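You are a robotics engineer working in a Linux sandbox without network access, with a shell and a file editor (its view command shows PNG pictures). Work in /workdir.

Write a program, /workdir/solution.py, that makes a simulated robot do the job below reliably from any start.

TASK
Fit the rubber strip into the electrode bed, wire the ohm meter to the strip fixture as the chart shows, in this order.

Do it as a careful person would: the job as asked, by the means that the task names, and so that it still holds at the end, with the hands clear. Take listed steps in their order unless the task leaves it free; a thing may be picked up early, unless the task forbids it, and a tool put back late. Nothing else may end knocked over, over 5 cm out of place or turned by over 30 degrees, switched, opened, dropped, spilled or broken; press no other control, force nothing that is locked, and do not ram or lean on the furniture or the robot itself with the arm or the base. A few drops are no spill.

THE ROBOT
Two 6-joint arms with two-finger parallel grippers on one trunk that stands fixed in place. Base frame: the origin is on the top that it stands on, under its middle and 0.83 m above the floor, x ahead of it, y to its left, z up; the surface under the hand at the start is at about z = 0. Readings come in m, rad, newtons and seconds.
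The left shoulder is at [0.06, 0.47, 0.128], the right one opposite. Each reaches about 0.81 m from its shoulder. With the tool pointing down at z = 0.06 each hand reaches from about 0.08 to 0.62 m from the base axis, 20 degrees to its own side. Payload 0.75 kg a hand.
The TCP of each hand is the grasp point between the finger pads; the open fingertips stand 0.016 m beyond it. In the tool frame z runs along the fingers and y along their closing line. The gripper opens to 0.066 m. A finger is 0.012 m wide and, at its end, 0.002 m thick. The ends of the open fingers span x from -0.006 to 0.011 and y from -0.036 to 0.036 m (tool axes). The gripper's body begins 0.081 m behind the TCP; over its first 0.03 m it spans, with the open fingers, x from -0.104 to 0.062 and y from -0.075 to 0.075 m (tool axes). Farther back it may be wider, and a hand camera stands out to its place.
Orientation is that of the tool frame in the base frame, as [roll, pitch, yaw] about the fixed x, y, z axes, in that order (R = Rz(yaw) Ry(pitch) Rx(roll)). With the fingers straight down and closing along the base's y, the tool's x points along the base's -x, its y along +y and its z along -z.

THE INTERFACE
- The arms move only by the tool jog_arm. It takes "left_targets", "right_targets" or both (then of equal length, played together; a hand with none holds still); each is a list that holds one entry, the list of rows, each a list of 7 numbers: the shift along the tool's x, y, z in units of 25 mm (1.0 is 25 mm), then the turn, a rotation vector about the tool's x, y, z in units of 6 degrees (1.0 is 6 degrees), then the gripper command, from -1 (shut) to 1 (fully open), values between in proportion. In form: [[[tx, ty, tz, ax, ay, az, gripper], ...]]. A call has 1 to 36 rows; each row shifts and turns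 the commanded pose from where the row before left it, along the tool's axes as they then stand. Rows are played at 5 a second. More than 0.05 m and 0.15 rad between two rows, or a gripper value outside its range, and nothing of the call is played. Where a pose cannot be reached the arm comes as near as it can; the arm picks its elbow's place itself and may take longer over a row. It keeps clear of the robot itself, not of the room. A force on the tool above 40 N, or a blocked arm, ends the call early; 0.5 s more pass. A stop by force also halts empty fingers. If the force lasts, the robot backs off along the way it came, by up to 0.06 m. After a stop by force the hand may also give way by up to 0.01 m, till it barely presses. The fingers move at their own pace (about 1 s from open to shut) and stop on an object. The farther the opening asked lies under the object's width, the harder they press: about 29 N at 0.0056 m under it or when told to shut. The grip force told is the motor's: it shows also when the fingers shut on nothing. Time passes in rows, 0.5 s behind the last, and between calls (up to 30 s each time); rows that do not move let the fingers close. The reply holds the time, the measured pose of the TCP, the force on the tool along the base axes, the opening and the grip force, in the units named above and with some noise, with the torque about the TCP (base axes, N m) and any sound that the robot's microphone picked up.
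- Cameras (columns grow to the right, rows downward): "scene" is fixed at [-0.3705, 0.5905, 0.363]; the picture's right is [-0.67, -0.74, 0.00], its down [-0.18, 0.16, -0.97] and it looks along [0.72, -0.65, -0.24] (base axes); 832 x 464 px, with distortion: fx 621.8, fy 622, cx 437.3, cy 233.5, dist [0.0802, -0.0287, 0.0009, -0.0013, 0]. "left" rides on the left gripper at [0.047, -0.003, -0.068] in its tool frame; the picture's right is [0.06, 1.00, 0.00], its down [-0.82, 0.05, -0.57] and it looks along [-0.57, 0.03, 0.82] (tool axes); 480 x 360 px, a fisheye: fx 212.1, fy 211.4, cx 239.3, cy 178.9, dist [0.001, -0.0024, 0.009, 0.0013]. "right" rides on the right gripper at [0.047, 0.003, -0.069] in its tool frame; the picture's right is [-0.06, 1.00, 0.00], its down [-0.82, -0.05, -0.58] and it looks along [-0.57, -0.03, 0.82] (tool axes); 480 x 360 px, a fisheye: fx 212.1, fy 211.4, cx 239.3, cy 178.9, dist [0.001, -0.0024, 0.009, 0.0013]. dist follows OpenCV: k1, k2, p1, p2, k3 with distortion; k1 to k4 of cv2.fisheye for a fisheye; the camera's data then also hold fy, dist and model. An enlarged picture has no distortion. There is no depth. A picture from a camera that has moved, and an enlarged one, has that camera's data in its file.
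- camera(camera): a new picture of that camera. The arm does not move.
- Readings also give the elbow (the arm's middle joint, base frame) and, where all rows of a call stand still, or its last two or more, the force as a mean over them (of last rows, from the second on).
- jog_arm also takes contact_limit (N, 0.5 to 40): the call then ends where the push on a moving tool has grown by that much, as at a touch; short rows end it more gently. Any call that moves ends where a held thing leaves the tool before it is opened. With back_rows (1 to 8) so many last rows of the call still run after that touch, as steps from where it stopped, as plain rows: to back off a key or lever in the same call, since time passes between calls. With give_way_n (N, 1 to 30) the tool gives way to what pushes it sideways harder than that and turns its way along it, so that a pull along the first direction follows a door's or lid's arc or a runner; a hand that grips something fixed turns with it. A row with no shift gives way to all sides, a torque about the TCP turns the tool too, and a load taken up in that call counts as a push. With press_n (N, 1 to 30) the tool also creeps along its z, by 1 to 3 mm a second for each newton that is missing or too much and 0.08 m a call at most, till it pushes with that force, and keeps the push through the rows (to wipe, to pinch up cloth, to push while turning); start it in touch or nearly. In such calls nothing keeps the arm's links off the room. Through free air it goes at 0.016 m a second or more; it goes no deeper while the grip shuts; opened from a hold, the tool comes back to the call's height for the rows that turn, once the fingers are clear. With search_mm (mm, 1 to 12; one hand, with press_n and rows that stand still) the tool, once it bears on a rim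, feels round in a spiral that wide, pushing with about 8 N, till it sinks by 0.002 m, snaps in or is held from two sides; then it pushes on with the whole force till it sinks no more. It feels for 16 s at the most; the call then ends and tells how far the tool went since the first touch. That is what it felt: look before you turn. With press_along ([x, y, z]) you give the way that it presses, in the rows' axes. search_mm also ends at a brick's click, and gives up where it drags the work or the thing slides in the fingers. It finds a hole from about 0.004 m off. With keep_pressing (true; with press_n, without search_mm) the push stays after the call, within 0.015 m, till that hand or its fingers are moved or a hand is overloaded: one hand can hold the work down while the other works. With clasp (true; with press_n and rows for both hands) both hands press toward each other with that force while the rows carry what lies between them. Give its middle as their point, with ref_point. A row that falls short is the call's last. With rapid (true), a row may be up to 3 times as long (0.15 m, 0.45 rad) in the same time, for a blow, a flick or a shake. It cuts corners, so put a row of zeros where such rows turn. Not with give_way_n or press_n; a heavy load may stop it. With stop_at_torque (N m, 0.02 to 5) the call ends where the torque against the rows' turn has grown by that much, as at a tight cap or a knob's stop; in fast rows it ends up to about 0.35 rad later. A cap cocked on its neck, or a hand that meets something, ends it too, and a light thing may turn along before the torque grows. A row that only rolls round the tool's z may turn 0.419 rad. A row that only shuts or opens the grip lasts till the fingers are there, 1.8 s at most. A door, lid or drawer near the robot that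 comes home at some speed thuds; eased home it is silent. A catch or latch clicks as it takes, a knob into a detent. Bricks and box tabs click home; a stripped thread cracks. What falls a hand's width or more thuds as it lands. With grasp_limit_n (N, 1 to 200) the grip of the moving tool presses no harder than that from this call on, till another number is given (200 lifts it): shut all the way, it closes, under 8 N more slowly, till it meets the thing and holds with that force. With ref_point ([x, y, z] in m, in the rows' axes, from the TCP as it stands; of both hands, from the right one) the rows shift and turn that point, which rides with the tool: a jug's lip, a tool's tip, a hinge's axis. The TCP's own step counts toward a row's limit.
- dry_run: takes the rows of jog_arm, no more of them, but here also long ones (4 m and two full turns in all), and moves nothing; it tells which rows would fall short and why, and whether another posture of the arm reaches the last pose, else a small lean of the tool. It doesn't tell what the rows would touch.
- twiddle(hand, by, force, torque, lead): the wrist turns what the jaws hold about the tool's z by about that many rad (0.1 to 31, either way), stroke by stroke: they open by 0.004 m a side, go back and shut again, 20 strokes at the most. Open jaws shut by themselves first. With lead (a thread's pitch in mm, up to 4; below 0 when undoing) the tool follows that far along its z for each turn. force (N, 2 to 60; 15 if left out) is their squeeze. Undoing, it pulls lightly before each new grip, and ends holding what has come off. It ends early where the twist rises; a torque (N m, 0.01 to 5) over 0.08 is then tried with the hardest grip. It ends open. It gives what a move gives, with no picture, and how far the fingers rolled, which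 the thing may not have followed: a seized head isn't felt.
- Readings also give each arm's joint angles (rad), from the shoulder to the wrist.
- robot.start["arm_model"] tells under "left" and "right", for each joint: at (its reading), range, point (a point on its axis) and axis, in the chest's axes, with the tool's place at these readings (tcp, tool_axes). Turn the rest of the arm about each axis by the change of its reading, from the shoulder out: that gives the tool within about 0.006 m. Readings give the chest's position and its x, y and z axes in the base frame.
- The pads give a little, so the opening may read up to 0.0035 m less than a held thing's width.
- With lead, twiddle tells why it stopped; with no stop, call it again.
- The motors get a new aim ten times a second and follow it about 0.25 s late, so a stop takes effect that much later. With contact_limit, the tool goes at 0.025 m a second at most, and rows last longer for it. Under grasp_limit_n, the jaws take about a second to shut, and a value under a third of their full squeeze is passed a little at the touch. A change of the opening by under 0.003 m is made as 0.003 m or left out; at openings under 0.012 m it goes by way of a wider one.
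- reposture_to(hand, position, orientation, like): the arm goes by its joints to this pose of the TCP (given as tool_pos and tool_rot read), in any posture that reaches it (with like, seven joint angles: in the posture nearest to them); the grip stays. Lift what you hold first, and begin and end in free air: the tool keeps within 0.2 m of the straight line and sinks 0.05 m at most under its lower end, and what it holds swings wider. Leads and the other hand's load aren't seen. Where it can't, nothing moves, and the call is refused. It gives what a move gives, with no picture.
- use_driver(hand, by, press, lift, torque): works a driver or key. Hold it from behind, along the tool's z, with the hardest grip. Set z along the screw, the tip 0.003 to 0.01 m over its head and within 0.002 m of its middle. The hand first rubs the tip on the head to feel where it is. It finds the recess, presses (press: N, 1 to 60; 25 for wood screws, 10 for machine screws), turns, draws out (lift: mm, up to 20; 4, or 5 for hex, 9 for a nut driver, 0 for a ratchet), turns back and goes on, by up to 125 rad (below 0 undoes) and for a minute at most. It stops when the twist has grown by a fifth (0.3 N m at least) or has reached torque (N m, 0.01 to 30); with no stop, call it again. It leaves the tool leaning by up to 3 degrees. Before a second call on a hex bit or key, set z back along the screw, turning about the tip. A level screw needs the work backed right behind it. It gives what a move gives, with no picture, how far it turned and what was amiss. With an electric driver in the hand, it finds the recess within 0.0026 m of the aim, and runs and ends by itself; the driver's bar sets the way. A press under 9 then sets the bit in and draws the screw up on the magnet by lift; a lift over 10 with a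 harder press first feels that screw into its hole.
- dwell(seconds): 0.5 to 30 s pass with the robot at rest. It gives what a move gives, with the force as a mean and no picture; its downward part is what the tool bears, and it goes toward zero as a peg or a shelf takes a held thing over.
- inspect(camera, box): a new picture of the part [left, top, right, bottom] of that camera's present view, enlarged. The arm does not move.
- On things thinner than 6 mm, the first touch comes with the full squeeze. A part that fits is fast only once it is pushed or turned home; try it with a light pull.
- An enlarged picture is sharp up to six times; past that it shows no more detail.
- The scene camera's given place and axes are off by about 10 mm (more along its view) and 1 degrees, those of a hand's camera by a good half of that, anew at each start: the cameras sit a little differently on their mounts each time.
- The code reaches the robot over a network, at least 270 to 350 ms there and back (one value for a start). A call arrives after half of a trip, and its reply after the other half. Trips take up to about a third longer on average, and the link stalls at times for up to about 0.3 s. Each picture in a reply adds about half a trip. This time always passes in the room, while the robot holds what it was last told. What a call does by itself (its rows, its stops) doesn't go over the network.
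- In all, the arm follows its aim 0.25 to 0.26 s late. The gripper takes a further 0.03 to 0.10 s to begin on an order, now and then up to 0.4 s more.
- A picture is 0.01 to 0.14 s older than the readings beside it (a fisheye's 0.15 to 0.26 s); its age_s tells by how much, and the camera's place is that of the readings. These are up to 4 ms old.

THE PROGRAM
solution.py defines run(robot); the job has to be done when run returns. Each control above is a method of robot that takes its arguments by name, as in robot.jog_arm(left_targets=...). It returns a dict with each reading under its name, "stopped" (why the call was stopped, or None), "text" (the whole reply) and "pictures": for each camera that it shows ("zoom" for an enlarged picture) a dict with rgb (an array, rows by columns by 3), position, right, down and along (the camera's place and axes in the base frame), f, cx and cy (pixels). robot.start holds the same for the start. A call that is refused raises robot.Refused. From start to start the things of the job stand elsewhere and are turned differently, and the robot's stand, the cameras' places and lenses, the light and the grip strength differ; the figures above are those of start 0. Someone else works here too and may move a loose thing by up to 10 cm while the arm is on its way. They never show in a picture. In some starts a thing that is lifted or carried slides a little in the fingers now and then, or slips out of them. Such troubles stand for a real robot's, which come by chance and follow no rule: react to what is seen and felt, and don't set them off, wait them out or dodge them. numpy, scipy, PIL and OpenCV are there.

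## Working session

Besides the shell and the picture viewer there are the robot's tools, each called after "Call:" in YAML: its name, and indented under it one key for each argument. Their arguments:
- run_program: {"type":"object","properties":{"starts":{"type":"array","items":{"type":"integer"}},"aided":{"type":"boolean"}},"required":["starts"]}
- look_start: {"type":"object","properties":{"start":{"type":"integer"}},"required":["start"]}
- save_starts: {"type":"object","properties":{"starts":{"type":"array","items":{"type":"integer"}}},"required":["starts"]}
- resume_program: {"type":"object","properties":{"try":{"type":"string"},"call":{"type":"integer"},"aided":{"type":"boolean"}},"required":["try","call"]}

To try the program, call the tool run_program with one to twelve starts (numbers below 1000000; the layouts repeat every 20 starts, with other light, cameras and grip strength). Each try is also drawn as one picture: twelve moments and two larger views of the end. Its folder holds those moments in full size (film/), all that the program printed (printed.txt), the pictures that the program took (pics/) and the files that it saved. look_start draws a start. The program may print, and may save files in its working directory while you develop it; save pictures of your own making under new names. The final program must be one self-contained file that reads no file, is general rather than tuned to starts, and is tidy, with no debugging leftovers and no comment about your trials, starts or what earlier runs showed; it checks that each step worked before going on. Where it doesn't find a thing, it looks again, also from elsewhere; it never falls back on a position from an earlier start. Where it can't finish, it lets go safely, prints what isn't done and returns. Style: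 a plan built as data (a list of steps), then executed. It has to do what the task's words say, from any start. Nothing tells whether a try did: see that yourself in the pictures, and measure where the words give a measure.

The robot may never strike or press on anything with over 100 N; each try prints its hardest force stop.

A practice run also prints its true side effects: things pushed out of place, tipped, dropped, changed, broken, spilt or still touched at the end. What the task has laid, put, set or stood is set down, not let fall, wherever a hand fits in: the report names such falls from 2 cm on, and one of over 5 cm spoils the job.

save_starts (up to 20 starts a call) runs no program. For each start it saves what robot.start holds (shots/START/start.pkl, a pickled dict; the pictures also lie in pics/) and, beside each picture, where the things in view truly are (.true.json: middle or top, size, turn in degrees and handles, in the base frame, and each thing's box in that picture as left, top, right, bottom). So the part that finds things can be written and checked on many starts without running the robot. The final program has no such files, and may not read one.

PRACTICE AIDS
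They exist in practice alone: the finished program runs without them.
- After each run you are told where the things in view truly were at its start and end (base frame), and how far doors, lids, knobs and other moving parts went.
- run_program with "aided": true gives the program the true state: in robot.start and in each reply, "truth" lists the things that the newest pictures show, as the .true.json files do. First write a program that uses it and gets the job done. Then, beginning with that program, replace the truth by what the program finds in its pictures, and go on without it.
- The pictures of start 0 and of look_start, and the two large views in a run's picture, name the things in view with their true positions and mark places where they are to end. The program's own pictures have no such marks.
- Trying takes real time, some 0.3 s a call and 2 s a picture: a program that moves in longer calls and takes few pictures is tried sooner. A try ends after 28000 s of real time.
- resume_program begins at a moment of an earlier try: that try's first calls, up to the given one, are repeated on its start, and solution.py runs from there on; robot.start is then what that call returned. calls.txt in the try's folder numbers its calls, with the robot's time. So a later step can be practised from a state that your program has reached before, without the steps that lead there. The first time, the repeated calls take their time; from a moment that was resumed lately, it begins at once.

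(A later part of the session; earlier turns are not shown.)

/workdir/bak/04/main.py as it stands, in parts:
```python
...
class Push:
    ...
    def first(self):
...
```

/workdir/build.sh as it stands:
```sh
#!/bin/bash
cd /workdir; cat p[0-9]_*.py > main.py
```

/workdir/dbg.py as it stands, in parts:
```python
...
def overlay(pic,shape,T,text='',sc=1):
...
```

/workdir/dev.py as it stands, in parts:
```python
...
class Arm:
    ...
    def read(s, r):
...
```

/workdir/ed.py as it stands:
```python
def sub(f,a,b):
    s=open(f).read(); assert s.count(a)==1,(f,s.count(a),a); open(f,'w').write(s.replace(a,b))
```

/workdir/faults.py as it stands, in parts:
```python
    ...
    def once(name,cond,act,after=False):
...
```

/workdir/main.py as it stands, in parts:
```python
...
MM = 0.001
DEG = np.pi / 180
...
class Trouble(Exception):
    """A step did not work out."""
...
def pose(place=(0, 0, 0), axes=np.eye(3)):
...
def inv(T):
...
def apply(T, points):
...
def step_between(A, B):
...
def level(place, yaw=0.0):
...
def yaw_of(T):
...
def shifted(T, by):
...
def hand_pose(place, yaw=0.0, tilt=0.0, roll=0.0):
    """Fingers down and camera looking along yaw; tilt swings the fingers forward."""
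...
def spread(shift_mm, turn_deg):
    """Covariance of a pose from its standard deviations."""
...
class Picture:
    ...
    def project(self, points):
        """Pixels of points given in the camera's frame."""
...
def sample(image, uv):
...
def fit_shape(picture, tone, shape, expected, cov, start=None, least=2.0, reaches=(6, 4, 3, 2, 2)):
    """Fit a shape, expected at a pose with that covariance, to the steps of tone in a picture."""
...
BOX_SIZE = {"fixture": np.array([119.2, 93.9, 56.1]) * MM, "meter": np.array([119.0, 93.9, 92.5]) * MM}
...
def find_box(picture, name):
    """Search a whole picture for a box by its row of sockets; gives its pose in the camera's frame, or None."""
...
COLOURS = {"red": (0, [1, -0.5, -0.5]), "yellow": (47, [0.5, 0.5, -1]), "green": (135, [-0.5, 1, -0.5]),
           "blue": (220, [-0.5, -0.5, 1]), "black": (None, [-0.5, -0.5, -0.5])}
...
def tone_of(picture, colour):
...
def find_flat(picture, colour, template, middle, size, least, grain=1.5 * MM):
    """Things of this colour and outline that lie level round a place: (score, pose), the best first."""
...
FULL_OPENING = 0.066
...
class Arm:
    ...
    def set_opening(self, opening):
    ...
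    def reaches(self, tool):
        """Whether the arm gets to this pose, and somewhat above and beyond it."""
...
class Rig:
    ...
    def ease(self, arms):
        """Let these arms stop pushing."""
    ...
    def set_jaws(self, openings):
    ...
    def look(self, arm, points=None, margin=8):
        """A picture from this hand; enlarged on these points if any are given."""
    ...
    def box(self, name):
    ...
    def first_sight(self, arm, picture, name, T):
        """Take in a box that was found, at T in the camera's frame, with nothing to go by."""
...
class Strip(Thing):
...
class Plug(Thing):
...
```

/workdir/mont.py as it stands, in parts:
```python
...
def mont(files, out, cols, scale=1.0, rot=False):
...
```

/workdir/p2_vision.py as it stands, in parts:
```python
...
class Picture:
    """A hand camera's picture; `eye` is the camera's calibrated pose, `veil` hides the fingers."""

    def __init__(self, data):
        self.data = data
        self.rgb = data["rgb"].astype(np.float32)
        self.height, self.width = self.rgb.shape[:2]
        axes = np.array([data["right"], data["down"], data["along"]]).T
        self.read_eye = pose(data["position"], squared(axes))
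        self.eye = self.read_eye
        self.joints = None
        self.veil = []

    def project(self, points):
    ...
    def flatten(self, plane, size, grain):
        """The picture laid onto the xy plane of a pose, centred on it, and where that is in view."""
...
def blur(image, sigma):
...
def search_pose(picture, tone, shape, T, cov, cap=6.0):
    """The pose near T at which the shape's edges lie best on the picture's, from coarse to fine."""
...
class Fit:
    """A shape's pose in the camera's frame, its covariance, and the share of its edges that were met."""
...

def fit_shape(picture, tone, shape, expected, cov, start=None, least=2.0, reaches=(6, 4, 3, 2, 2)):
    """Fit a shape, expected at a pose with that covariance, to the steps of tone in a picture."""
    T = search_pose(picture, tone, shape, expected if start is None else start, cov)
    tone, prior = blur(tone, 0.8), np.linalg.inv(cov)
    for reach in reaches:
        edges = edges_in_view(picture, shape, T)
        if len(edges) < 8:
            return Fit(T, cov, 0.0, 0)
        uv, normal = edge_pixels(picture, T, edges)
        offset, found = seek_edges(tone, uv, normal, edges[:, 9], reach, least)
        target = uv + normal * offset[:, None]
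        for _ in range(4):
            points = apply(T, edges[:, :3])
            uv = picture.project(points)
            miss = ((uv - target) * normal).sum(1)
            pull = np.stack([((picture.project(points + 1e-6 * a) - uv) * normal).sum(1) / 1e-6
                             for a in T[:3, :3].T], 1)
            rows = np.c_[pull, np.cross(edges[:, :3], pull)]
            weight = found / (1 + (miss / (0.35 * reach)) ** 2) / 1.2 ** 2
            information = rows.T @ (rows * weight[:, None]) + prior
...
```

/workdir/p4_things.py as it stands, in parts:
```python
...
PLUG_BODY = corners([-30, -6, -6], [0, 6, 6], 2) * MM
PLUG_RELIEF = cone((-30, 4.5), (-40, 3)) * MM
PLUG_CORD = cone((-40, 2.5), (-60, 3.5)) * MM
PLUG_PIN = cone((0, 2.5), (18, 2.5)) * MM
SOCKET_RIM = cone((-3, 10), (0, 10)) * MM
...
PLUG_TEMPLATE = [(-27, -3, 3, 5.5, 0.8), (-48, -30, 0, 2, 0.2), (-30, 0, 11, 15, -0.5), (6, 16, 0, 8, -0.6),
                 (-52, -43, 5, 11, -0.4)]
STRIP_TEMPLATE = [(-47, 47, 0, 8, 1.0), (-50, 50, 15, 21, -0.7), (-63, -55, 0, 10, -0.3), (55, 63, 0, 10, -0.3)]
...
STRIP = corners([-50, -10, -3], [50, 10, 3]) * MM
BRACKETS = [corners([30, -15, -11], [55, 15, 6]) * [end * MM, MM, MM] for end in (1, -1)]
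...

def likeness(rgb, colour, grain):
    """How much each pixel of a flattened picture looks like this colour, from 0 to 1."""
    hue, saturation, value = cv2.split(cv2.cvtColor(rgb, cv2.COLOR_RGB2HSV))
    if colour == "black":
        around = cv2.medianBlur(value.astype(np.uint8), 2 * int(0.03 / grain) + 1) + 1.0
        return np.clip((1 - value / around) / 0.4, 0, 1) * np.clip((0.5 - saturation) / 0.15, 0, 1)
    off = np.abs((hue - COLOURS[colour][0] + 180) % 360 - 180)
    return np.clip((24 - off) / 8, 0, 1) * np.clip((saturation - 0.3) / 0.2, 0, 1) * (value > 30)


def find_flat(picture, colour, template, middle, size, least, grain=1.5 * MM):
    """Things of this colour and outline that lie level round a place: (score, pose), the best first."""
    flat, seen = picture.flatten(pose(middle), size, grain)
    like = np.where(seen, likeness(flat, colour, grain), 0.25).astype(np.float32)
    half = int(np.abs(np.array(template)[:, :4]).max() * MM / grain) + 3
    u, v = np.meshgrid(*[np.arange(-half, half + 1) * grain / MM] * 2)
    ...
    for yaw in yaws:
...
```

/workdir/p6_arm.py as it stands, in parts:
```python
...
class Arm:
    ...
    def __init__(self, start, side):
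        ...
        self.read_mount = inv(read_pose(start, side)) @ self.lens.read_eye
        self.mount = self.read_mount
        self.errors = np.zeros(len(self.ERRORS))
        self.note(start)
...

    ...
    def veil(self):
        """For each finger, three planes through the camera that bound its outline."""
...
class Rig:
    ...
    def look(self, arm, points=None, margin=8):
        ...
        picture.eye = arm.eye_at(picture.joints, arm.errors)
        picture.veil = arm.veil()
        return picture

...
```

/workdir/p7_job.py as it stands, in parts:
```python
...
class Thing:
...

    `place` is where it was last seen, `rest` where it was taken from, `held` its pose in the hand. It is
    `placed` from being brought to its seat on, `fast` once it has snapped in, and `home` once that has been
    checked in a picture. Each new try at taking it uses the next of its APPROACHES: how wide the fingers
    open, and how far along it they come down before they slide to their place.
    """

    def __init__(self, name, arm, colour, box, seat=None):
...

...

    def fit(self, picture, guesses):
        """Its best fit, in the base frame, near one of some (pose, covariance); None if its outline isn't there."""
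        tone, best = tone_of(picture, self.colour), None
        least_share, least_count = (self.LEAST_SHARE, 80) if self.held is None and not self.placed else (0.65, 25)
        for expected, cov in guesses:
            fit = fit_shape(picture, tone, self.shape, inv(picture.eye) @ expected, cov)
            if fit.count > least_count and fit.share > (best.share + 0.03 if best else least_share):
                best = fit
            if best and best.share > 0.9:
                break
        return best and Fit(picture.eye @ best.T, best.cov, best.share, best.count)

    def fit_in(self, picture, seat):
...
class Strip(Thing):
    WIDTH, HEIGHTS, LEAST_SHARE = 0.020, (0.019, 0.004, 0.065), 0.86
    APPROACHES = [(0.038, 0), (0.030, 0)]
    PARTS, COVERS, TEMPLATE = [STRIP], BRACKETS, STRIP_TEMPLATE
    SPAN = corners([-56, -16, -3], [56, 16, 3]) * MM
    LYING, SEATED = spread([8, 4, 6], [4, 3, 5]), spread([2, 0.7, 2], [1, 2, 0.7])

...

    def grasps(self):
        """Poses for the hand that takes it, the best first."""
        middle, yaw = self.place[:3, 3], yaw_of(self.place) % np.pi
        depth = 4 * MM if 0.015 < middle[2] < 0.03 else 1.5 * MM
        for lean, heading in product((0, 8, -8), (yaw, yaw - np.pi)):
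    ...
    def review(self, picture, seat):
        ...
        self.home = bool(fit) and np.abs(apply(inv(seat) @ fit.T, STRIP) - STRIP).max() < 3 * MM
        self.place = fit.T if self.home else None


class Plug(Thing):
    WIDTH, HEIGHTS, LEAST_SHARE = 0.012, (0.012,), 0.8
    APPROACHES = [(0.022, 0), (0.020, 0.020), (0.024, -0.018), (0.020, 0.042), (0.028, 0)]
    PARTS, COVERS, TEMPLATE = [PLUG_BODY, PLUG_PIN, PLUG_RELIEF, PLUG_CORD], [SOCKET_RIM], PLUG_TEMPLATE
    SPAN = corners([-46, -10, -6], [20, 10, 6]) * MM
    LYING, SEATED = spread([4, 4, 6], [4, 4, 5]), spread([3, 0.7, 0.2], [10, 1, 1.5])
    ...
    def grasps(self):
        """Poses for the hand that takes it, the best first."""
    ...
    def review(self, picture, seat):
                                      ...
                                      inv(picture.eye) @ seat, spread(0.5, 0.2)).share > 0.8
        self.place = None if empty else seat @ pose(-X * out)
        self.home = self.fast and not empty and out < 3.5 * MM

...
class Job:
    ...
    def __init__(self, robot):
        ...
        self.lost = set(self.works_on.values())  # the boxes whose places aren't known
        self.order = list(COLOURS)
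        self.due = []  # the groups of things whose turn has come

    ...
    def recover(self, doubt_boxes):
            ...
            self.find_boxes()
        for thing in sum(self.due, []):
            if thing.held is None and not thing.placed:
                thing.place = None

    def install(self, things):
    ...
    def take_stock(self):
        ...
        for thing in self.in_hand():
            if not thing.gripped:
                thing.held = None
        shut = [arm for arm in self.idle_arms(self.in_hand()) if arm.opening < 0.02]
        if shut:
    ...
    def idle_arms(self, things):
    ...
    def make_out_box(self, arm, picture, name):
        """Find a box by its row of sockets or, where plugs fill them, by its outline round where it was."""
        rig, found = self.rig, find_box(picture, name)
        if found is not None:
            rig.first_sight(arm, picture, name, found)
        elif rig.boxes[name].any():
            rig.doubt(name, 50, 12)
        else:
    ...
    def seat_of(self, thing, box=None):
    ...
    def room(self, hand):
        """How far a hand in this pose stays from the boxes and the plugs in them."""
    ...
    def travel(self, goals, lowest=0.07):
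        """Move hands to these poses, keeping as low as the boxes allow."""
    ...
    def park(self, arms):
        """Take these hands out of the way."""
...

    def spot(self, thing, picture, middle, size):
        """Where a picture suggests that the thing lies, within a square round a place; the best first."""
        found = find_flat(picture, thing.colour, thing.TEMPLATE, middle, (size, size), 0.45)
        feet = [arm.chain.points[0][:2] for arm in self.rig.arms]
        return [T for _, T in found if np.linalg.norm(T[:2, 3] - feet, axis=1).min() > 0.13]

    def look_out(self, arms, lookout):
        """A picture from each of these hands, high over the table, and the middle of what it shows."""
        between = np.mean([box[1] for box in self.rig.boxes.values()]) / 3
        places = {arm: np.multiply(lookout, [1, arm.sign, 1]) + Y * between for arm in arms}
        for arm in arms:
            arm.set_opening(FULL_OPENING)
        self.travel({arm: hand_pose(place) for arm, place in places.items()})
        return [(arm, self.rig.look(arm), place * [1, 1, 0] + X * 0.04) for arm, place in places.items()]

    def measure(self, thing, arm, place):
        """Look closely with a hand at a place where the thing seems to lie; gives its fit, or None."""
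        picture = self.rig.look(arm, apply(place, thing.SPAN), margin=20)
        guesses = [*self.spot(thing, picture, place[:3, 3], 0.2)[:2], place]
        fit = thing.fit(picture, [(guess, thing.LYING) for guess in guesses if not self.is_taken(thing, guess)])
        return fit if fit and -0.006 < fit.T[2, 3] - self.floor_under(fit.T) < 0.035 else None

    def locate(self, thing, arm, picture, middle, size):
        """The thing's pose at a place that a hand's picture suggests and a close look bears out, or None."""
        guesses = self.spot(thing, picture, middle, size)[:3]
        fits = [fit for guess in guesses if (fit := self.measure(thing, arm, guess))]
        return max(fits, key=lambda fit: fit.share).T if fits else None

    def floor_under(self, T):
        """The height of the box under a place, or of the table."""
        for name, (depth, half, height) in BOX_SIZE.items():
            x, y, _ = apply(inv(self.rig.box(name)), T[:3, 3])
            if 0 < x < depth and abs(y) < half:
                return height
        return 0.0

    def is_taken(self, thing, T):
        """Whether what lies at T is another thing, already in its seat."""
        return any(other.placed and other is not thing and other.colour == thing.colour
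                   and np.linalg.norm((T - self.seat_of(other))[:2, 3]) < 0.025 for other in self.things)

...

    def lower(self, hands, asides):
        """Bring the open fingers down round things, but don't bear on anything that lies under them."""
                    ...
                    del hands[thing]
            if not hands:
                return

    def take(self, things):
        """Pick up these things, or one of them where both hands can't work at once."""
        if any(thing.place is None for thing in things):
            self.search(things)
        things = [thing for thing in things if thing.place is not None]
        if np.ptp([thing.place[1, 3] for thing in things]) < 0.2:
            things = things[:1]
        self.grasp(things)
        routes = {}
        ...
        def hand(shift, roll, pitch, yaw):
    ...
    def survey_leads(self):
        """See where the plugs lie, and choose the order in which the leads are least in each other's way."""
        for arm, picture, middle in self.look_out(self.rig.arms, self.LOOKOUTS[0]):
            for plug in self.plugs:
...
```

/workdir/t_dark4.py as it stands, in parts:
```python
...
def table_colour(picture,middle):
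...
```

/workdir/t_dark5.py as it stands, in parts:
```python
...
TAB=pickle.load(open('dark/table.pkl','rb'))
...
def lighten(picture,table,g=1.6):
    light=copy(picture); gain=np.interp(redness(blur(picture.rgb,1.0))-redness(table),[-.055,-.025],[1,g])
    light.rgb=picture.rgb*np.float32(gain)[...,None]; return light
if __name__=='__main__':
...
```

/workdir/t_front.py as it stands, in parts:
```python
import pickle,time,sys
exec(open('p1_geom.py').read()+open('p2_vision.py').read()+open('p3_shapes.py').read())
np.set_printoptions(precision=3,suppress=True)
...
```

```bash
cd /workdir && python3 - <<'E'
from ed import sub
sub('t_dark5.py',"light.rgb=picture.rgb*np.float32(gain)[...,None]; return","light.rgb=np.minimum(picture.rgb*np.float32(gain)[...,None],255); return")
E
cat > t_dark6.py <<'E'
from t_dark5 import *
import sys
base=M.likeness
class A: opening=.02
def inside(p,K,T,table):
    pts=np.array([[x,y,3 if K is Strip else 6] for x in (np.linspace(-45,45,19) if K is Strip else np.linspace(-27,-3,9)) for y in ((-6,0,6) if K is Strip else (-3,0,3))])*MM
    P=apply(inv(p.eye)@T,pts); return np.percentile(sample(p.rgb,p.project(P)[None])[0].mean(-1),70)/table.mean()
ims=[]
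for f,d in D:
    if d['kind']!=sys.argv[1]: continue
    table=TAB[f.split('/')[1],d['side']]; K=getattr(M,d['kind']); T=d['T']; s=f[14:17]+' %-5s '%d['tag']
    th=Strip(A) if K is Strip else Plug(A,'black','meter')
    M.likeness=lambda rgb,c,g:base(rgb,c,g)*np.clip((1.6-rgb.mean(-1)/table.mean())/.4,0,1)
    for name in ('zoom0','zoom1','near'):
        if name not in d['pics']: continue
        p=lighten(d['pics'][name],table); tone=tone_of(p,'black')
        h=min(K.HEIGHTS,key=lambda h:abs(h-T[2,3]))
        found=find_flat(p,'black',K.TEMPLATE,np.r_[T[:2,3],h],(.2,.2),.45)
        found=[G for sc,G in found if np.linalg.norm((G-T)[:2,3])<.025][:1]
        if not found: s+='  -- no guess --           |'; continue
        fit=fit_shape(p,tone,th.shape,inv(p.eye)@found[0],K.LYING,least=4)
        a=fit.share
        for cov in [spread([4,2,6],[10,4,2])]:
            f2=fit_shape(p,tone,th.shape,fit.T,cov,least=4)
            if f2.share>fit.share+.02: fit=f2
        G=p.eye@fit.T; e=(inv(T)@G)[:3,3]*1000
        s+=' %.2f %.2f %5.1f %4.1f %4.1f i%.1f |'%(a,fit.share,*e,inside(p,K,G,table))
        if name!='zoom1': ims.append(cv2.resize(overlay(p,th.shape,fit.T,f'{f[14:17]} {fit.share:.2f}'),(200,200),interpolation=cv2.INTER_AREA))
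    print(s,flush=True)
mont(ims,f'v/{sys.argv[1]}.png',8,1)
E
python3 t_dark6.py Strip > v/s.txt & python3 t_dark6.py Plug; wait; cat v/s.txt
```

```text
601 front  0.90 0.93  -4.3 -4.5 -3.3 i0.6 | 1.00 1.00  -0.2 -5.6 -9.2 i0.5 | 0.92 0.92  -1.8 -4.1 -3.0 i0.5 |
601 side   0.93 0.93  -3.7  1.4 -2.0 i0.7 | 0.71 0.71  -4.0  2.3 -1.6 i0.7 | 0.94 0.94  -2.8  2.8 -1.9 i0.6 |
602 front  0.98 0.98  -6.8 -0.6 -0.0 i0.8 | 0.95 0.95  -4.8 -0.1 -4.3 i0.8 | 0.98 0.98  -3.8  2.0 -1.1 i0.7 |
602 side   0.97 0.97  -3.3  5.4  3.8 i1.0 | 0.88 0.88  -2.0  5.2  2.0 i0.9 | 0.94 0.94   2.2  5.9  1.8 i0.6 |
605 front  0.98 0.98  -1.2 -2.8 -1.3 i0.7 | 0.96 0.96   2.0 -4.0 -7.6 i0.6 | 0.98 0.98   0.8 -2.2 -1.8 i0.4 |
605 side   0.85 0.85  -3.0 -2.5  0.6 i1.3 | 1.00 1.00  -2.7 -3.1 -0.2 i1.1 | 0.96 0.96   0.8 -1.0  2.5 i0.6 |
610 front  1.00 1.00   3.4 -1.2 -3.6 i0.6 | 0.98 0.98   4.2 -2.6 -5.2 i0.6 | 0.99 0.99   5.2 -1.0 -1.7 i0.4 |
610 side   0.94 0.94  -1.4 -4.1  2.2 i1.0 | 0.97 0.97  -0.3 -3.8  3.2 i0.8 | 1.00 1.00   3.1 -3.3  2.4 i0.5 |
613 front  0.98 0.98  -2.5  2.4  3.3 i0.8 | 0.98 0.98   0.3  2.7 -6.9 i0.7 | 0.97 0.97   0.8  4.4 -1.5 i0.4 |
613 side   0.96 0.96   1.1  3.7  1.1 i1.0 | 0.98 0.98   1.5  3.4  0.3 i1.0 | 1.00 1.00   5.0  4.5  2.4 i0.5 |
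613 front  1.00 1.00  -2.8  3.3 -1.3 i0.7 | 1.00 1.00  -2.1  3.6 -4.3 i0.8 | 0.96 0.96   1.1  2.9 -1.9 i0.7 |
613 side   1.00 1.00  -2.6  3.2 -0.8 i0.9 | 0.94 0.94  -3.1  4.2 -0.2 i0.8 | 1.00 1.00   1.1  3.6  1.5 i0.8 |
616 front  0.98 0.98  -1.5 -3.1 -1.1 i0.7 | 0.85 0.85   0.8 -3.9 -5.2 i0.6 | 0.99 0.99   0.9 -1.6 -0.7 i0.4 |
616 side   0.91 0.91  -2.3 -3.7  3.7 i1.0 | 0.58 0.58  -2.9 -0.2  6.7 i0.9 | 0.56 0.99   0.4 -2.3  2.2 i0.6 |
601 top    1.00 1.00  -4.7  6.4 -0.5 i1.1 | 0.99 0.99  -5.2  6.4 -1.0 i1.0 | 0.99 0.99  -5.1  7.2 -0.1 i1.0 |
602 top    0.93 0.93   1.1  4.0 -0.0 i0.7 | 0.90 0.90   0.1  3.8 -0.5 i0.7 | 0.96 0.96   0.7  4.2  0.9 i0.8 |
602 rim    0.99 0.99  -0.4 -4.1  0.8 i0.9 | 0.93 0.93   1.7  0.9 -6.6 i0.8 | 0.97 0.97  -0.2 -4.2  0.9 i0.7 |
602 stand  0.93 0.93   1.5  3.9 -0.2 i0.8 | 0.86 0.86   1.3  4.3  0.2 i0.9 | 0.74 0.74   1.5  3.9  0.4 i0.8 |
602 table  0.99 0.99  -1.0 -4.5  1.7 i1.1 | 1.00 1.00  -0.7 -3.8 -0.1 i0.9 | 0.98 0.98  -0.6 -4.0  1.9 i1.0 |
602 bed    0.87 0.87  -0.2 -4.1  0.8 i0.7 | 0.92 0.92   1.3 -0.5 -4.6 i0.8 | 0.79 0.79  -0.8 -4.3  2.1 i0.8 |
605 top    0.88 0.88  -2.9  2.7  0.8 i0.6 | 0.85 0.85  -3.5  2.4  0.1 i0.7 | 1.00 1.00  -2.2  3.4  2.4 i0.7 |
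605 rim    0.89 0.89  -2.4  2.3  1.1 i0.8 | 0.85 0.85  -2.3 -1.4 -6.0 i0.7 | 0.80 0.80  -2.8  3.1  2.0 i0.7 |
605 stand  0.69 0.69   2.2 -4.0  2.2 i0.9 | 0.66 0.68   2.5 -6.3  9.2 i0.8 | 0.68 0.75   2.0 -4.1  2.8 i0.7 |
607 top    0.97 0.97  -5.0  2.4 -0.8 i0.7 | 0.97 0.97  -5.0  3.1  0.2 i0.7 | 0.98 0.98  -5.0  3.2  0.3 i0.7 |
607 rim    0.97 0.97  -5.0  0.7  0.2 i0.7 | 1.00 1.00  -6.5 -3.2 -7.2 i0.6 | 0.95 0.95  -5.5  1.5  0.6 i0.6 |
607 stand  0.92 0.92  -7.3 -0.5 -1.5 i0.7 | 1.00 1.00  -5.9 -0.5 -4.6 i0.8 | 0.89 0.89  -6.9  0.5 -0.9 i0.7 |
607 table  0.81 0.81   2.2 -5.9  1.1 i0.7 | 1.00 1.00   2.1 -5.5 -2.3 i0.8 | 0.94 0.94   1.9 -6.0 -0.3 i0.8 |
607 bed    0.92 0.92  -6.2  0.3 -1.6 i0.6 | 0.89 0.89  -6.9 -2.3 -5.9 i0.6 | 0.77 0.77  -5.6  2.0  1.8 i0.6 |
610 top    0.99 0.99  -2.7  3.8  0.1 i0.7 | 0.93 0.93  -0.9  4.4 -0.5 i0.9 | 0.97 0.97  -2.5  2.8  2.1 i0.7 |
610 rim    0.93 0.93   1.0 -4.8 -0.4 i0.7 |  -- no guess --           | 0.77 0.93   1.2 -2.7  1.8 i0.8 |
610 stand  0.91 0.91  -0.2  5.5 -0.4 i1.0 | 0.97 0.97   1.0  6.9 -0.6 i0.9 | 0.81 0.81   0.9  4.4  2.8 i0.7 |
610 table  0.94 0.94  -4.6  3.5 -0.6 i1.0 | 0.96 0.96  -7.1  4.4 -2.3 i1.1 | 0.66 0.66  -3.5  4.0  1.7 i0.9 |
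613 top    1.00 1.00   7.2 -0.8  1.2 i0.8 | 1.00 1.00   6.3 -2.0 -0.2 i0.7 | 1.00 1.00   6.9  0.7  2.5 i0.7 |
613 rim    0.87 0.87  -6.4  1.8  2.6 i0.8 | 0.96 0.96  -4.6  1.4  0.7 i0.8 | 0.89 0.89  -5.2  0.1  2.3 i0.7 |
613 stand  0.84 0.89   5.4 -3.2  0.9 i0.9 | 0.93 0.93   4.8 -5.8 -1.5 i1.0 | 0.98 0.98   5.3 -1.7  1.2 i0.7 |
616 top    1.00 1.00   3.1 -1.7  1.0 i0.7 | 1.00 1.00   3.6 -1.7  0.3 i0.7 | 0.89 0.89   5.1 -2.0  8.6 i0.6 |
616 rim    0.89 0.89   2.6 -0.8  0.8 i0.9 | 1.00 1.00   2.3  1.5 -4.1 i0.7 | 0.88 0.88   3.1 -1.5  1.6 i0.7 |
616 stand  0.80 0.83  -1.7  2.7  0.4 i0.9 | 0.96 0.96  -1.9  1.7 -0.9 i0.9 |  -- no guess --           |
618 top    1.00 1.00   1.5 -1.7  0.0 i0.8 | 1.00 1.00   2.0 -1.3  0.1 i0.9 | 0.97 0.97   0.7 -1.9  1.3 i0.9 |
618 rim    0.94 0.94   0.5 -1.9  0.7 i1.0 | 0.80 0.80   1.8 -1.4  0.2 i1.1 | 0.88 0.88   0.8 -2.3  1.3 i0.8 |
618 stand  0.98 0.98   0.1 -2.6  1.1 i1.1 | 0.99 0.99  -1.4 -0.5 -1.5 i1.2 | 0.91 0.91   0.2 -2.2  1.8 i0.9 |
618 table  0.67 0.69   1.8  1.9  4.6 i1.1 | 0.94 0.94   1.0  0.3  0.8 i1.3 | 0.83 0.83   1.9  1.8  2.3 i1.0 |
```

View /workdir/v/Strip.png

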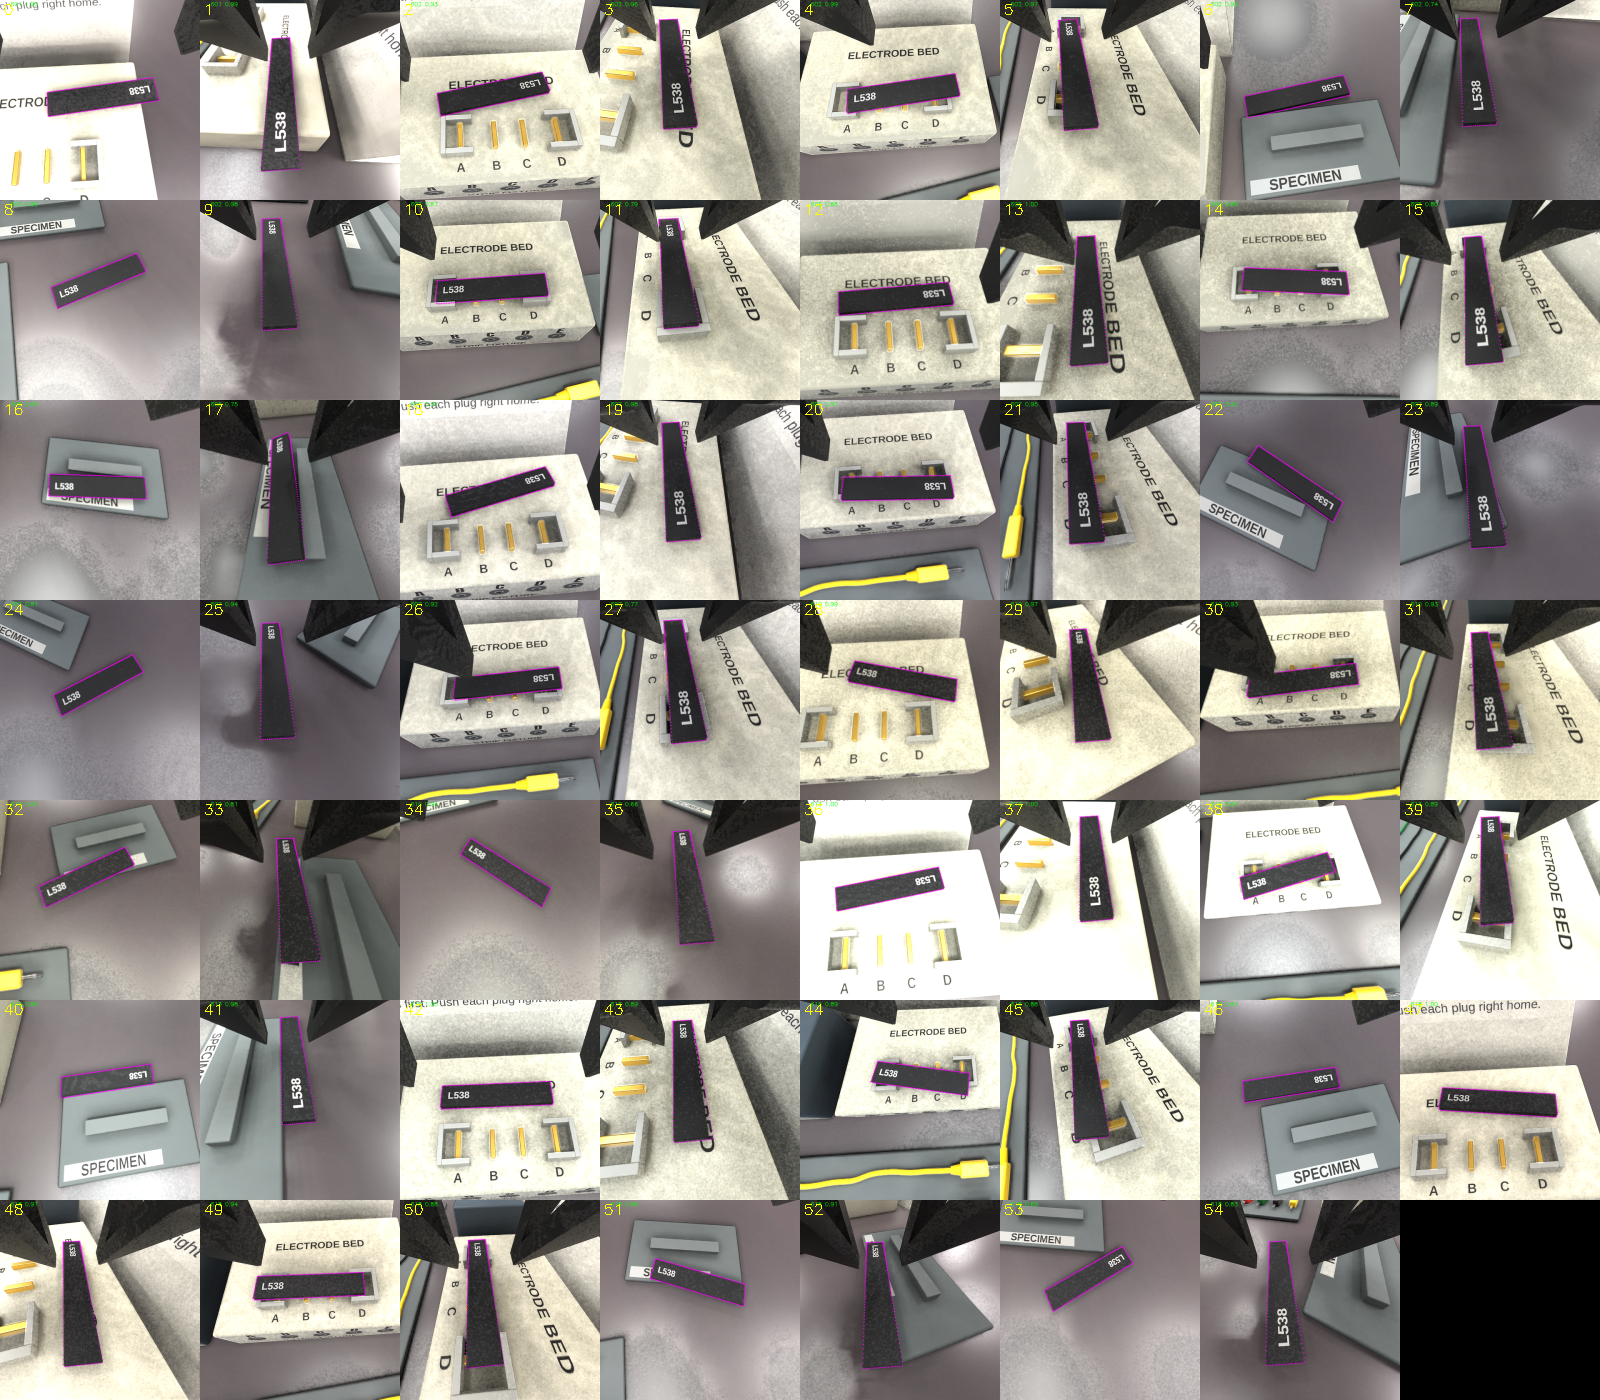

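```bash
cd /workdir && python3 - <<'E'
from ed import sub
# --- vision
sub('p2_vision.py','''    """A hand camera's picture; `eye` is the camera's calibrated pose, `veil` hides the fingers."""
''','''    """A hand camera's picture.

    `eye` is the camera's calibrated pose, `veil` hides the fingers, `table` is the table's colour in this camera.
    """
''')
sub('p2_vision.py','''        self.joints = None
        self.veil = []
''','''        self.joints = self.table = None
        self.veil = []
''')
sub('p4_things.py','''def likeness(rgb, colour, grain):
    """How much each pixel of a flattened picture looks like this colour, from 0 to 1."""
    hue, saturation, value = cv2.split(cv2.cvtColor(rgb, cv2.COLOR_RGB2HSV))
    if colour == "black":
        around = cv2.medianBlur(value.astype(np.uint8), 2 * int(0.03 / grain) + 1) + 1.0
        return np.clip((1 - value / around) / 0.4, 0, 1) * np.clip((0.5 - saturation) / 0.15, 0, 1)
''','''def table_colour(picture):
    """The table is the darkest part of what a picture shows at its level."""
    flat, seen = picture.flatten(pose(X * 0.4), (0.6, 0.8), 4 * MM)
    brightness = flat[seen].mean(1)
    return np.median(flat[seen][brightness < np.percentile(brightness, 25)], 0)


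def redness(rgb):
    return (rgb[..., 0] - rgb[..., 1]) / (rgb.mean(-1) + 1)


def set_off(picture, colour):
    """Black things are hardly darker than the table: for them, lighten whatever has its reddish tint."""
    if colour != "black":
        return picture
    gain = np.interp(redness(blur(picture.rgb, 1.0)) - redness(picture.table), [-0.055, -0.025], [1, 1.6])
    lighter = copy(picture)
    lighter.rgb = np.minimum(picture.rgb * np.float32(gain)[..., None], 255)
    return lighter


def darkness(rgb, table):
    return np.clip((1.7 - rgb.mean(-1) / table.mean()) / 0.4, 0, 1)


def likeness(rgb, colour, grain, table):
    """How much each pixel of a flattened picture looks like this colour, from 0 to 1."""
    hue, saturation, value = cv2.split(cv2.cvtColor(rgb, cv2.COLOR_RGB2HSV))
    if colour == "black":
        around = cv2.medianBlur(value.astype(np.uint8), 2 * int(0.03 / grain) + 1) + 1.0
        grey = np.clip((0.5 - saturation) / 0.15, 0, 1)
        return np.clip((1 - value / around) / 0.4, 0, 1) * grey * darkness(rgb, table)
''')
sub('p4_things.py','''    flat, seen = picture.flatten(pose(middle), size, grain)
    like = np.where(seen, likeness(flat, colour, grain), 0.25).astype(np.float32)
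''','''    flat, seen = set_off(picture, colour).flatten(pose(middle), size, grain)
    like = np.where(seen, likeness(flat, colour, grain, picture.table), 0.25).astype(np.float32)
''')
sub('p6_arm.py','''        self.mount = self.read_mount
        self.errors''','''        self.mount, self.table = self.read_mount, None
        self.errors''')
sub('p6_arm.py','''        picture.veil = arm.veil()
        return picture''','''        picture.veil, picture.table = arm.veil(), arm.table
        return picture''')
# --- things
sub('p7_job.py','''    `place` is where it was last seen, `rest` where it was taken from, `held` its pose in the hand. It is
    `placed` from being brought to its seat on, `fast` once it has snapped in, and `home` once that has been
    checked in a picture. Each new try at taking it uses the next of its APPROACHES: how wide the fingers
    open, and how far along it they come down before they slide to their place.
    """
''','''    `place` is where it was last seen or let go of, `rest` where it was taken from, `held` its pose in the hand.
    It is `placed` from being brought to its seat on, `fast` once it has snapped in, and `home` once that has
    been checked in a picture. Each new try at taking it uses the next of its APPROACHES: how wide the fingers
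    open, where along it they grip, and how far along from there they come down before they slide to that place.
    """
''')
sub('p7_job.py','''    def fit(self, picture, guesses):
        """Its best fit, in the base frame, near one of some (pose, covariance); None if its outline isn't there."""
        tone, best = tone_of(picture, self.colour), None
        least_share, least_count = (self.LEAST_SHARE, 80) if self.held is None and not self.placed else (0.65, 25)
        for expected, cov in guesses:
            fit = fit_shape(picture, tone, self.shape, inv(picture.eye) @ expected, cov)
            if fit.count > least_count and fit.share > (best.share + 0.03 if best else least_share):
                best = fit
            if best and best.share > 0.9:
                break
        return best and Fit(picture.eye @ best.T, best.cov, best.share, best.count)
''','''    def fit(self, picture, guesses, least_share=0.65, least_count=25, least_step=2.0):
        """Its best fit, in the base frame, near one of some (pose, covariance); None if its outline isn't there."""
        tone, best = tone_of(picture, self.colour), None
        for expected, cov in guesses:
            fit = fit_shape(picture, tone, self.shape, inv(picture.eye) @ expected, cov, least_step)
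            if fit.count > least_count and fit.share > (best.share + 0.03 if best else least_share):
                best = fit
            if best and best.share > 0.9:
                break
        return best and Fit(picture.eye @ best.T, best.cov, best.share, best.count)

    def fit_lying(self, picture, places):
        """Its fit near one of some places where it may lie loose. It takes more to believe in this one."""
        picture = set_off(picture, self.colour)
        fit = self.fit(picture, [(place, self.LYING) for place in places], self.LEAST_SHARE, 80, 4.0)
        if fit and self.colour == "black":
            face, _ = picture.flatten(fit.T @ pose(self.FACE[0]), self.FACE[1], 1 * MM)
            return fit if darkness(face, picture.table).mean() > 0.7 else None
        return fit
''')
sub('p2_vision.py','''def fit_shape(picture, tone, shape, expected, cov, start=None, least=2.0, reaches=(6, 4, 3, 2, 2)):
    """Fit a shape, expected at a pose with that covariance, to the steps of tone in a picture."""
    T = search_pose(picture, tone, shape, expected if start is None else start, cov)
    tone, prior = blur(tone, 0.8), np.linalg.inv(cov)
    for reach in reaches:''','''def fit_shape(picture, tone, shape, expected, cov, least=2.0):
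    """Fit a shape, expected at a pose with that covariance, to the steps of tone in a picture."""
    T = search_pose(picture, tone, shape, expected, cov)
    tone, prior = blur(tone, 0.8), np.linalg.inv(cov)
    for reach in (6, 4, 3, 2, 2):''')
sub('p7_job.py','''    WIDTH, HEIGHTS, LEAST_SHARE = 0.020, (0.019, 0.004, 0.065), 0.86
    APPROACHES = [(0.038, 0), (0.030, 0)]
    PARTS, COVERS, TEMPLATE = [STRIP], BRACKETS, STRIP_TEMPLATE
''','''    WIDTH, HEIGHTS, LEAST_SHARE = 0.020, (0.019, 0.004, 0.067), 0.72
    APPROACHES = [(0.038, 0, 0), (0.027, 0, 0), (0.027, 0.014, 0), (0.027, -0.014, 0)]
    PARTS, COVERS, TEMPLATE = [STRIP], BRACKETS, STRIP_TEMPLATE
    FACE = ([0, 0, 0.003], (0.094, 0.016))  # the middle and the size of its top
''')
sub('p7_job.py','''    def grasps(self):
        """Poses for the hand that takes it, the best first."""
        middle, yaw = self.place[:3, 3], yaw_of(self.place) % np.pi
''','''    def grasps(self, along):
        """Poses for the hand that takes it, the best first."""
        yaw = yaw_of(self.place) % np.pi
        middle = apply(level(self.place[:3, 3], yaw), X * along)
''')
sub('p7_job.py','''        self.place = fit.T if self.home else None
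''','''        self.place, self.placed = fit.T if fit else seat, self.home
''')
sub('p7_job.py','''    APPROACHES = [(0.022, 0), (0.020, 0.020), (0.024, -0.018), (0.020, 0.042), (0.028, 0)]
    PARTS, COVERS, TEMPLATE = [PLUG_BODY, PLUG_PIN, PLUG_RELIEF, PLUG_CORD], [SOCKET_RIM], PLUG_TEMPLATE
''','''    APPROACHES = [(opening, -0.018, aside)
                  for opening, aside in ((0.022, 0), (0.020, 0.020), (0.024, -0.018), (0.020, 0.042), (0.028, 0))]
    PARTS, COVERS, TEMPLATE = [PLUG_BODY, PLUG_PIN, PLUG_RELIEF, PLUG_CORD], [SOCKET_RIM], PLUG_TEMPLATE
    FACE = ([-0.015, 0, 0.004], (0.024, 0.008))
''')
sub('p7_job.py','''    def grasps(self):
        """Poses for the hand that takes it, the best first."""
        middle, yaw = apply(self.place, [-18 * MM, 0, 0]), yaw_of(self.place)
''','''    def grasps(self, along):
        """Poses for the hand that takes it, the best first."""
        middle, yaw = apply(self.place, X * along), yaw_of(self.place)
''')
sub('p7_job.py','''        self.place = None if empty else seat @ pose(-X * out)
''','''        self.place, self.placed = seat @ pose(-X * out), not empty
''')
E
grep -n "\.place is\|\.place =\|place, " p7_job.py | head -50; grep -n "start=\|reaches=" p*.py
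```

```text
23:        self.place = self.rest = self.held = None
56:        fit = self.fit(picture, [(place, self.LYING) for place in places], self.LEAST_SHARE, 80, 4.0)
99:        self.place, self.placed = fit.T if fit else seat, self.home
120:        middle, yaw = apply(self.place, X * along), yaw_of(self.place)
148:        self.place, self.placed = seat @ pose(-X * out), not empty
248:                thing.place = None
304:        place, *angles = view
306:        place = np.multiply(place, [1, arm.sign, 1]) * MM
307:        return self.rig.box(self.works_on[arm]) @ hand_pose(place, yaw, tilt, roll)
382:            thing.placed, thing.fast = thing.place is not None, False
435:        picture = self.rig.look(arm, apply(place, thing.SPAN), margin=20)
447:        """The height of the box under a place, or of the table."""
478:            thing.place = T
505:                    thing.place = fit.T
543:        if any(thing.place is None for thing in things):
545:        things = [thing for thing in things if thing.place is not None]
551:            thing.rest, out = thing.place, thing.hand_for(thing.way_out())
584:            thing.place, thing.held = thing.carried, None
608:        strip.place = self.locate(strip, strip.arm, rig.look(strip.arm), beside + Z * strip.HEIGHTS[0], 0.4)
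671:                    plug.place = self.locate(plug, arm, picture, middle + [-0.04, 0, plug.HEIGHTS[0]], 0.32)
685:            if plug.place is not None:
686:                middle = apply(plug.place, -X * 0.012)
689:                total += 0.02 * (other.place is not None and other.place[0, 3] < plug.place[0, 3])
```

```bash
cd /workdir && python3 - <<'E'
from ed import sub
sub('p7_job.py','''        self.place, self.placed = seat @ pose(-X * out), not empty
        self.home = self.fast and not empty and out < 3.5 * MM
''','''        self.place, self.placed, self.fast = seat @ pose(-X * out), not empty, self.fast and not empty
        self.home = self.fast and out < 3.5 * MM
''')
sub('p7_job.py','''            thing.placed, thing.fast = thing.place is not None, False
''','''            thing.fast = False
''')
sub('p7_job.py','''        self.order = list(COLOURS)
''','''        self.mislaid = set(self.things)  # the things that have to be looked for before they are taken
        self.false_places = []  # where a search has led to nothing that could be taken
        self.order = list(COLOURS)
''')
sub('p7_job.py','''        for thing in sum(self.due, []):
            if thing.held is None and not thing.placed:
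                thing.place = None
''','''        self.mislaid.update(sum(self.due, []))
''')
sub('p7_job.py','''            if not thing.gripped:
                thing.held = None
''','''            if not thing.gripped:
                thing.place, thing.held = thing.carried, None
''')
sub('p7_job.py','''        rig, found = self.rig, find_box(picture, name)
        if found is not None:
            rig.first_sight(arm, picture, name, found)
''','''        rig, found = self.rig, find_box(picture, name)
        if found is not None:
            rig.first_sight(arm, picture, name, found)
            arm.table = table_colour(picture)
''')
s=open('p7_job.py').read()
a=s.index('    def spot(self, thing'); b=s.index('    def lower(self, hands')
new='''    def spot(self, thing, picture, middle, size):
        """Where a picture suggests that the thing lies, within a square round a place; the best first."""
        found = find_flat(picture, thing.colour, thing.TEMPLATE, middle, (size, size), 0.45)
        return [T for _, T in found if self.may_lie_at(thing, T)]

    def may_lie_at(self, thing, T):
        """Whether a place is on the table or on a box, and neither at an arm's foot nor another thing's seat."""
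        taken = [(arm.chain.points[0], 0.13) for arm in self.rig.arms]
        taken += [(self.seat_of(other)[:3, 3], 0.025) for other in self.things
                  if other.placed and other is not thing and other.colour == thing.colour]
        return -0.006 < T[2, 3] - self.floor_under(T) < 0.035 \\
            and all(np.linalg.norm(T[:2, 3] - place[:2]) > radius for place, radius in taken)

    def floor_under(self, T):
        """The height of the box under a place, or of the table."""
        for name, (depth, half, height) in BOX_SIZE.items():
            x, y, _ = apply(inv(self.rig.box(name)), T[:3, 3])
            if 0 < x < depth and abs(y) < half:
                return height
        return 0.0

    def measure(self, thing, arm, place):
        """Look closely with a hand at a place where the thing seems to lie; gives its fit, or None."""
        picture = self.rig.look(arm, apply(place, thing.SPAN), margin=20)
        fit = thing.fit_lying(picture, [*self.spot(thing, picture, place[:3, 3], 0.2)[:2], place])
        return fit if fit and self.may_lie_at(thing, fit.T) else None

    def sightings(self, thing, arm, picture, middle, size):
        """The thing's fits at places that a hand's picture suggests and a close look bears out."""
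        guesses = self.spot(thing, picture, middle, size)[:3]
        return [fit for guess in guesses if (fit := self.measure(thing, arm, guess))]

    def settle_on(self, thing, fits):
        if fits:
            thing.place = max(fits, key=lambda fit: fit.share).T
            self.mislaid.discard(thing)

    def look_out(self, hands):
        """A picture from each of these hands in its pose, and the middle of what it shows of the table."""
        self.park([arm for arm in self.rig.arms if arm not in hands])
        for arm in hands:
            arm.set_opening(FULL_OPENING)
        self.travel(hands)
        return [(arm, self.rig.look(arm), apply(hand, [-0.04, 0, -hand[2, 3] / hand[2, 2]]))
                for arm, hand in hands.items()]

    def lookouts(self, things=()):
        """Poses for the hands to look from: over where these things were last, then all over the table."""
        for swing, thing in product((0, -35), things):
            if thing.place is not None:
                place = np.r_[thing.place[:2, 3], self.floor_under(thing.place)]
                x, y, _ = place - thing.arm.chain.points[0]
                yaw, tilt = np.arctan2(y, x) - swing * thing.arm.sign * DEG, np.interp(np.hypot(x, y), [0.3, 0.5], [0, 25])
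                hand = hand_pose(place, yaw, tilt * DEG) @ pose(-Z * 0.18)
                if thing.arm.reaches(hand):
                    yield {thing.arm: hand}
        between = np.mean([box[1] for box in self.rig.boxes.values()]) / 3
        for x, y, z in self.LOOKOUTS:
            yield {arm: hand_pose([x, between + y * arm.sign, z]) for arm in self.rig.arms}

    def search(self, things):
        """Find loose things of one kind, looking from one place after another."""
        def worth(fit):
            return fit.share - 0.1 * sum(np.linalg.norm((fit.T - T)[:2, 3]) < 0.02 for T in self.false_places)

        kind, fits, found = things[0], [], []
        for hands in self.lookouts(things):
            for (arm, picture, middle), height in product(self.look_out(hands), kind.HEIGHTS):
                fits += self.sightings(kind, arm, picture, middle + Z * height, 0.5)
                fits.sort(key=worth, reverse=True)
                found = fits[:1] + [fit for fit in fits if np.linalg.norm((fit.T - fits[0].T)[:2, 3]) > 0.02]
                found = found[:len(things)]
            if len(found) == len(things) and worth(found[-1]) > 0.9:
                break
        if not found:
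            raise Trouble(f"the {kind.name} can't be found")
        if len(found) < len(things):
            things = [min(things, key=lambda thing: np.linalg.norm(found[0].T[:3, 3] - thing.arm.chain.points[0]))]
        for thing, fit in zip(things, sorted(found, key=lambda fit: -fit.T[1, 3])):
            self.settle_on(thing, [fit])

    def rule_out(self, thing, why):
        self.false_places.append(thing.place)
        return Trouble(why)

    def has_room(self, arm, hand):
        """Whether the arm gets to this pose, clear of the boxes."""
        return self.room(hand) > 4 * MM and arm.reaches(hand)

    def grasp_of(self, thing, along):
        for hand in thing.grasps(along):
            if self.has_room(thing.arm, hand):
                return hand
        raise self.rule_out(thing, f"there is no room to take the {thing.name}")

    def grasp(self, things):
        """Look at things from just above, go down and shut the fingers on them."""
        self.park(self.idle_arms(things))
        alongs, asides = {}, {}
        for thing in things:
            opening, alongs[thing], asides[thing] = thing.APPROACHES[0] if thing.placed else next(thing.approaches)
            thing.arm.set_opening(opening)
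        hands = {thing: self.grasp_of(thing, alongs[thing]) for thing in things}
        for _ in range(3):
            self.travel({thing.arm: shifted(hand, Z * 0.03) for thing, hand in hands.items()})
            for thing in things:
                if not thing.placed:
                    fit = self.measure(thing, thing.arm, thing.place)
                    if not fit:
                        raise self.rule_out(thing, f"the {thing.name} isn't where it was")
                    thing.place = fit.T
            before, hands = hands, {thing: self.grasp_of(thing, alongs[thing]) for thing in things}
            steps = np.array([step_between(before[thing], hands[thing]) for thing in things])
            if np.abs(steps[:, :3]).max() < 0.015 and np.abs(steps[:, 3:]).max() < 15 * DEG:
                break
        self.lower(hands, asides)
        self.rig.set_jaws({thing.arm: 0.0 for thing in things})
        for thing in things:
            thing.held = inv(thing.arm.tool) @ thing.place

'''
open('p7_job.py','w').write(s[:a]+new+s[b:])
sub('p7_job.py','''            if not hands:
                return

    def take(self, things):
        """Pick up these things, or one of them where both hands can't work at once."""
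        if any(thing.place is None for thing in things):
            self.search(things)
        things = [thing for thing in things if thing.place is not None]
''','''            if not hands:
                return
        rig.ease([thing.arm for thing in hands])

    def take(self, things):
        """Pick up these things, or one of them where both hands can't work at once."""
        if self.mislaid.intersection(things):
            self.mislaid.update(things)
            self.search(things)
        things = [thing for thing in things if thing not in self.mislaid]
''')
sub('p7_job.py','''        strip.place = self.locate(strip, strip.arm, rig.look(strip.arm), beside + Z * strip.HEIGHTS[0], 0.4)
''','''        self.settle_on(strip, self.sightings(strip, strip.arm, rig.look(strip.arm), beside + Z * strip.HEIGHTS[0], 0.4))
''')
sub('p7_job.py','''self.look_out(self.rig.arms, self.LOOKOUTS[0]):''','''self.look_out(next(self.lookouts())):''')
sub('p7_job.py','''                    plug.place = self.locate(plug, arm, picture, middle + [-0.04, 0, plug.HEIGHTS[0]], 0.32)
''','''                    self.settle_on(plug, self.sightings(plug, arm, picture, middle + [-0.04, 0, plug.HEIGHTS[0]], 0.32))
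''')
E
./build.sh; python3 t_unused.py; cat t_unused.py
```

```text
unused def run
undefined set()
long [1380] lines 1725
import ast,re,collections
src=open('main.py').read(); tree=ast.parse(src)
loads=collections.Counter()
for n in ast.walk(tree):
    if isinstance(n,ast.Name) and isinstance(n.ctx,ast.Load): loads[n.id]+=1
    if isinstance(n,ast.Attribute) and isinstance(n.ctx,ast.Load): loads[n.attr]+=1
for n in ast.walk(tree):
    if isinstance(n,(ast.FunctionDef,ast.ClassDef)) and not loads[n.name] and not n.name.startswith('__'): print('unused def',n.name)
    if isinstance(n,ast.Attribute) and isinstance(n.ctx,ast.Store) and not loads[n.attr]: print('unused attr',n.attr)
    if isinstance(n,ast.Name) and isinstance(n.ctx,ast.Store) and not loads[n.id] and n.id!='_': print('unused name',n.id,n.lineno)
    if isinstance(n,(ast.Import,ast.ImportFrom)):
        for a in n.names:
            if not loads[a.asname or a.name]: print('unused import',a.name)
    if isinstance(n,ast.FunctionDef):
        l={m.id for m in ast.walk(n) if isinstance(m,ast.Name) and isinstance(m.ctx,ast.Load)}
        s={m.id for m in ast.walk(n) if isinstance(m,ast.Name) and isinstance(m.ctx,ast.Store)}|{a.arg for a in n.args.args}
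        u=s-l-{'_','self'}
        if u: print('unused local',n.name,u)
import builtins
defined={n.id for n in ast.walk(tree) if isinstance(n,ast.Name) and isinstance(n.ctx,ast.Store)}|{n.name for n in ast.walk(tree) if isinstance(n,(ast.FunctionDef,ast.ClassDef,ast.ExceptHandler))}|{n.arg for n in ast.walk(tree) if isinstance(n,ast.arg)}|{(a.asname or a.name) for n in ast.walk(tree) if isinstance(n,(ast.Import,ast.ImportFrom)) for a in n.names}|set(dir(builtins))
print('undefined',{n.id for n in ast.walk(tree) if isinstance(n,ast.Name)}-defined)
print('long',[k+1 for k,l in enumerate(src.split('\n')) if len(l)>120],'lines',src.count('\n'))
```

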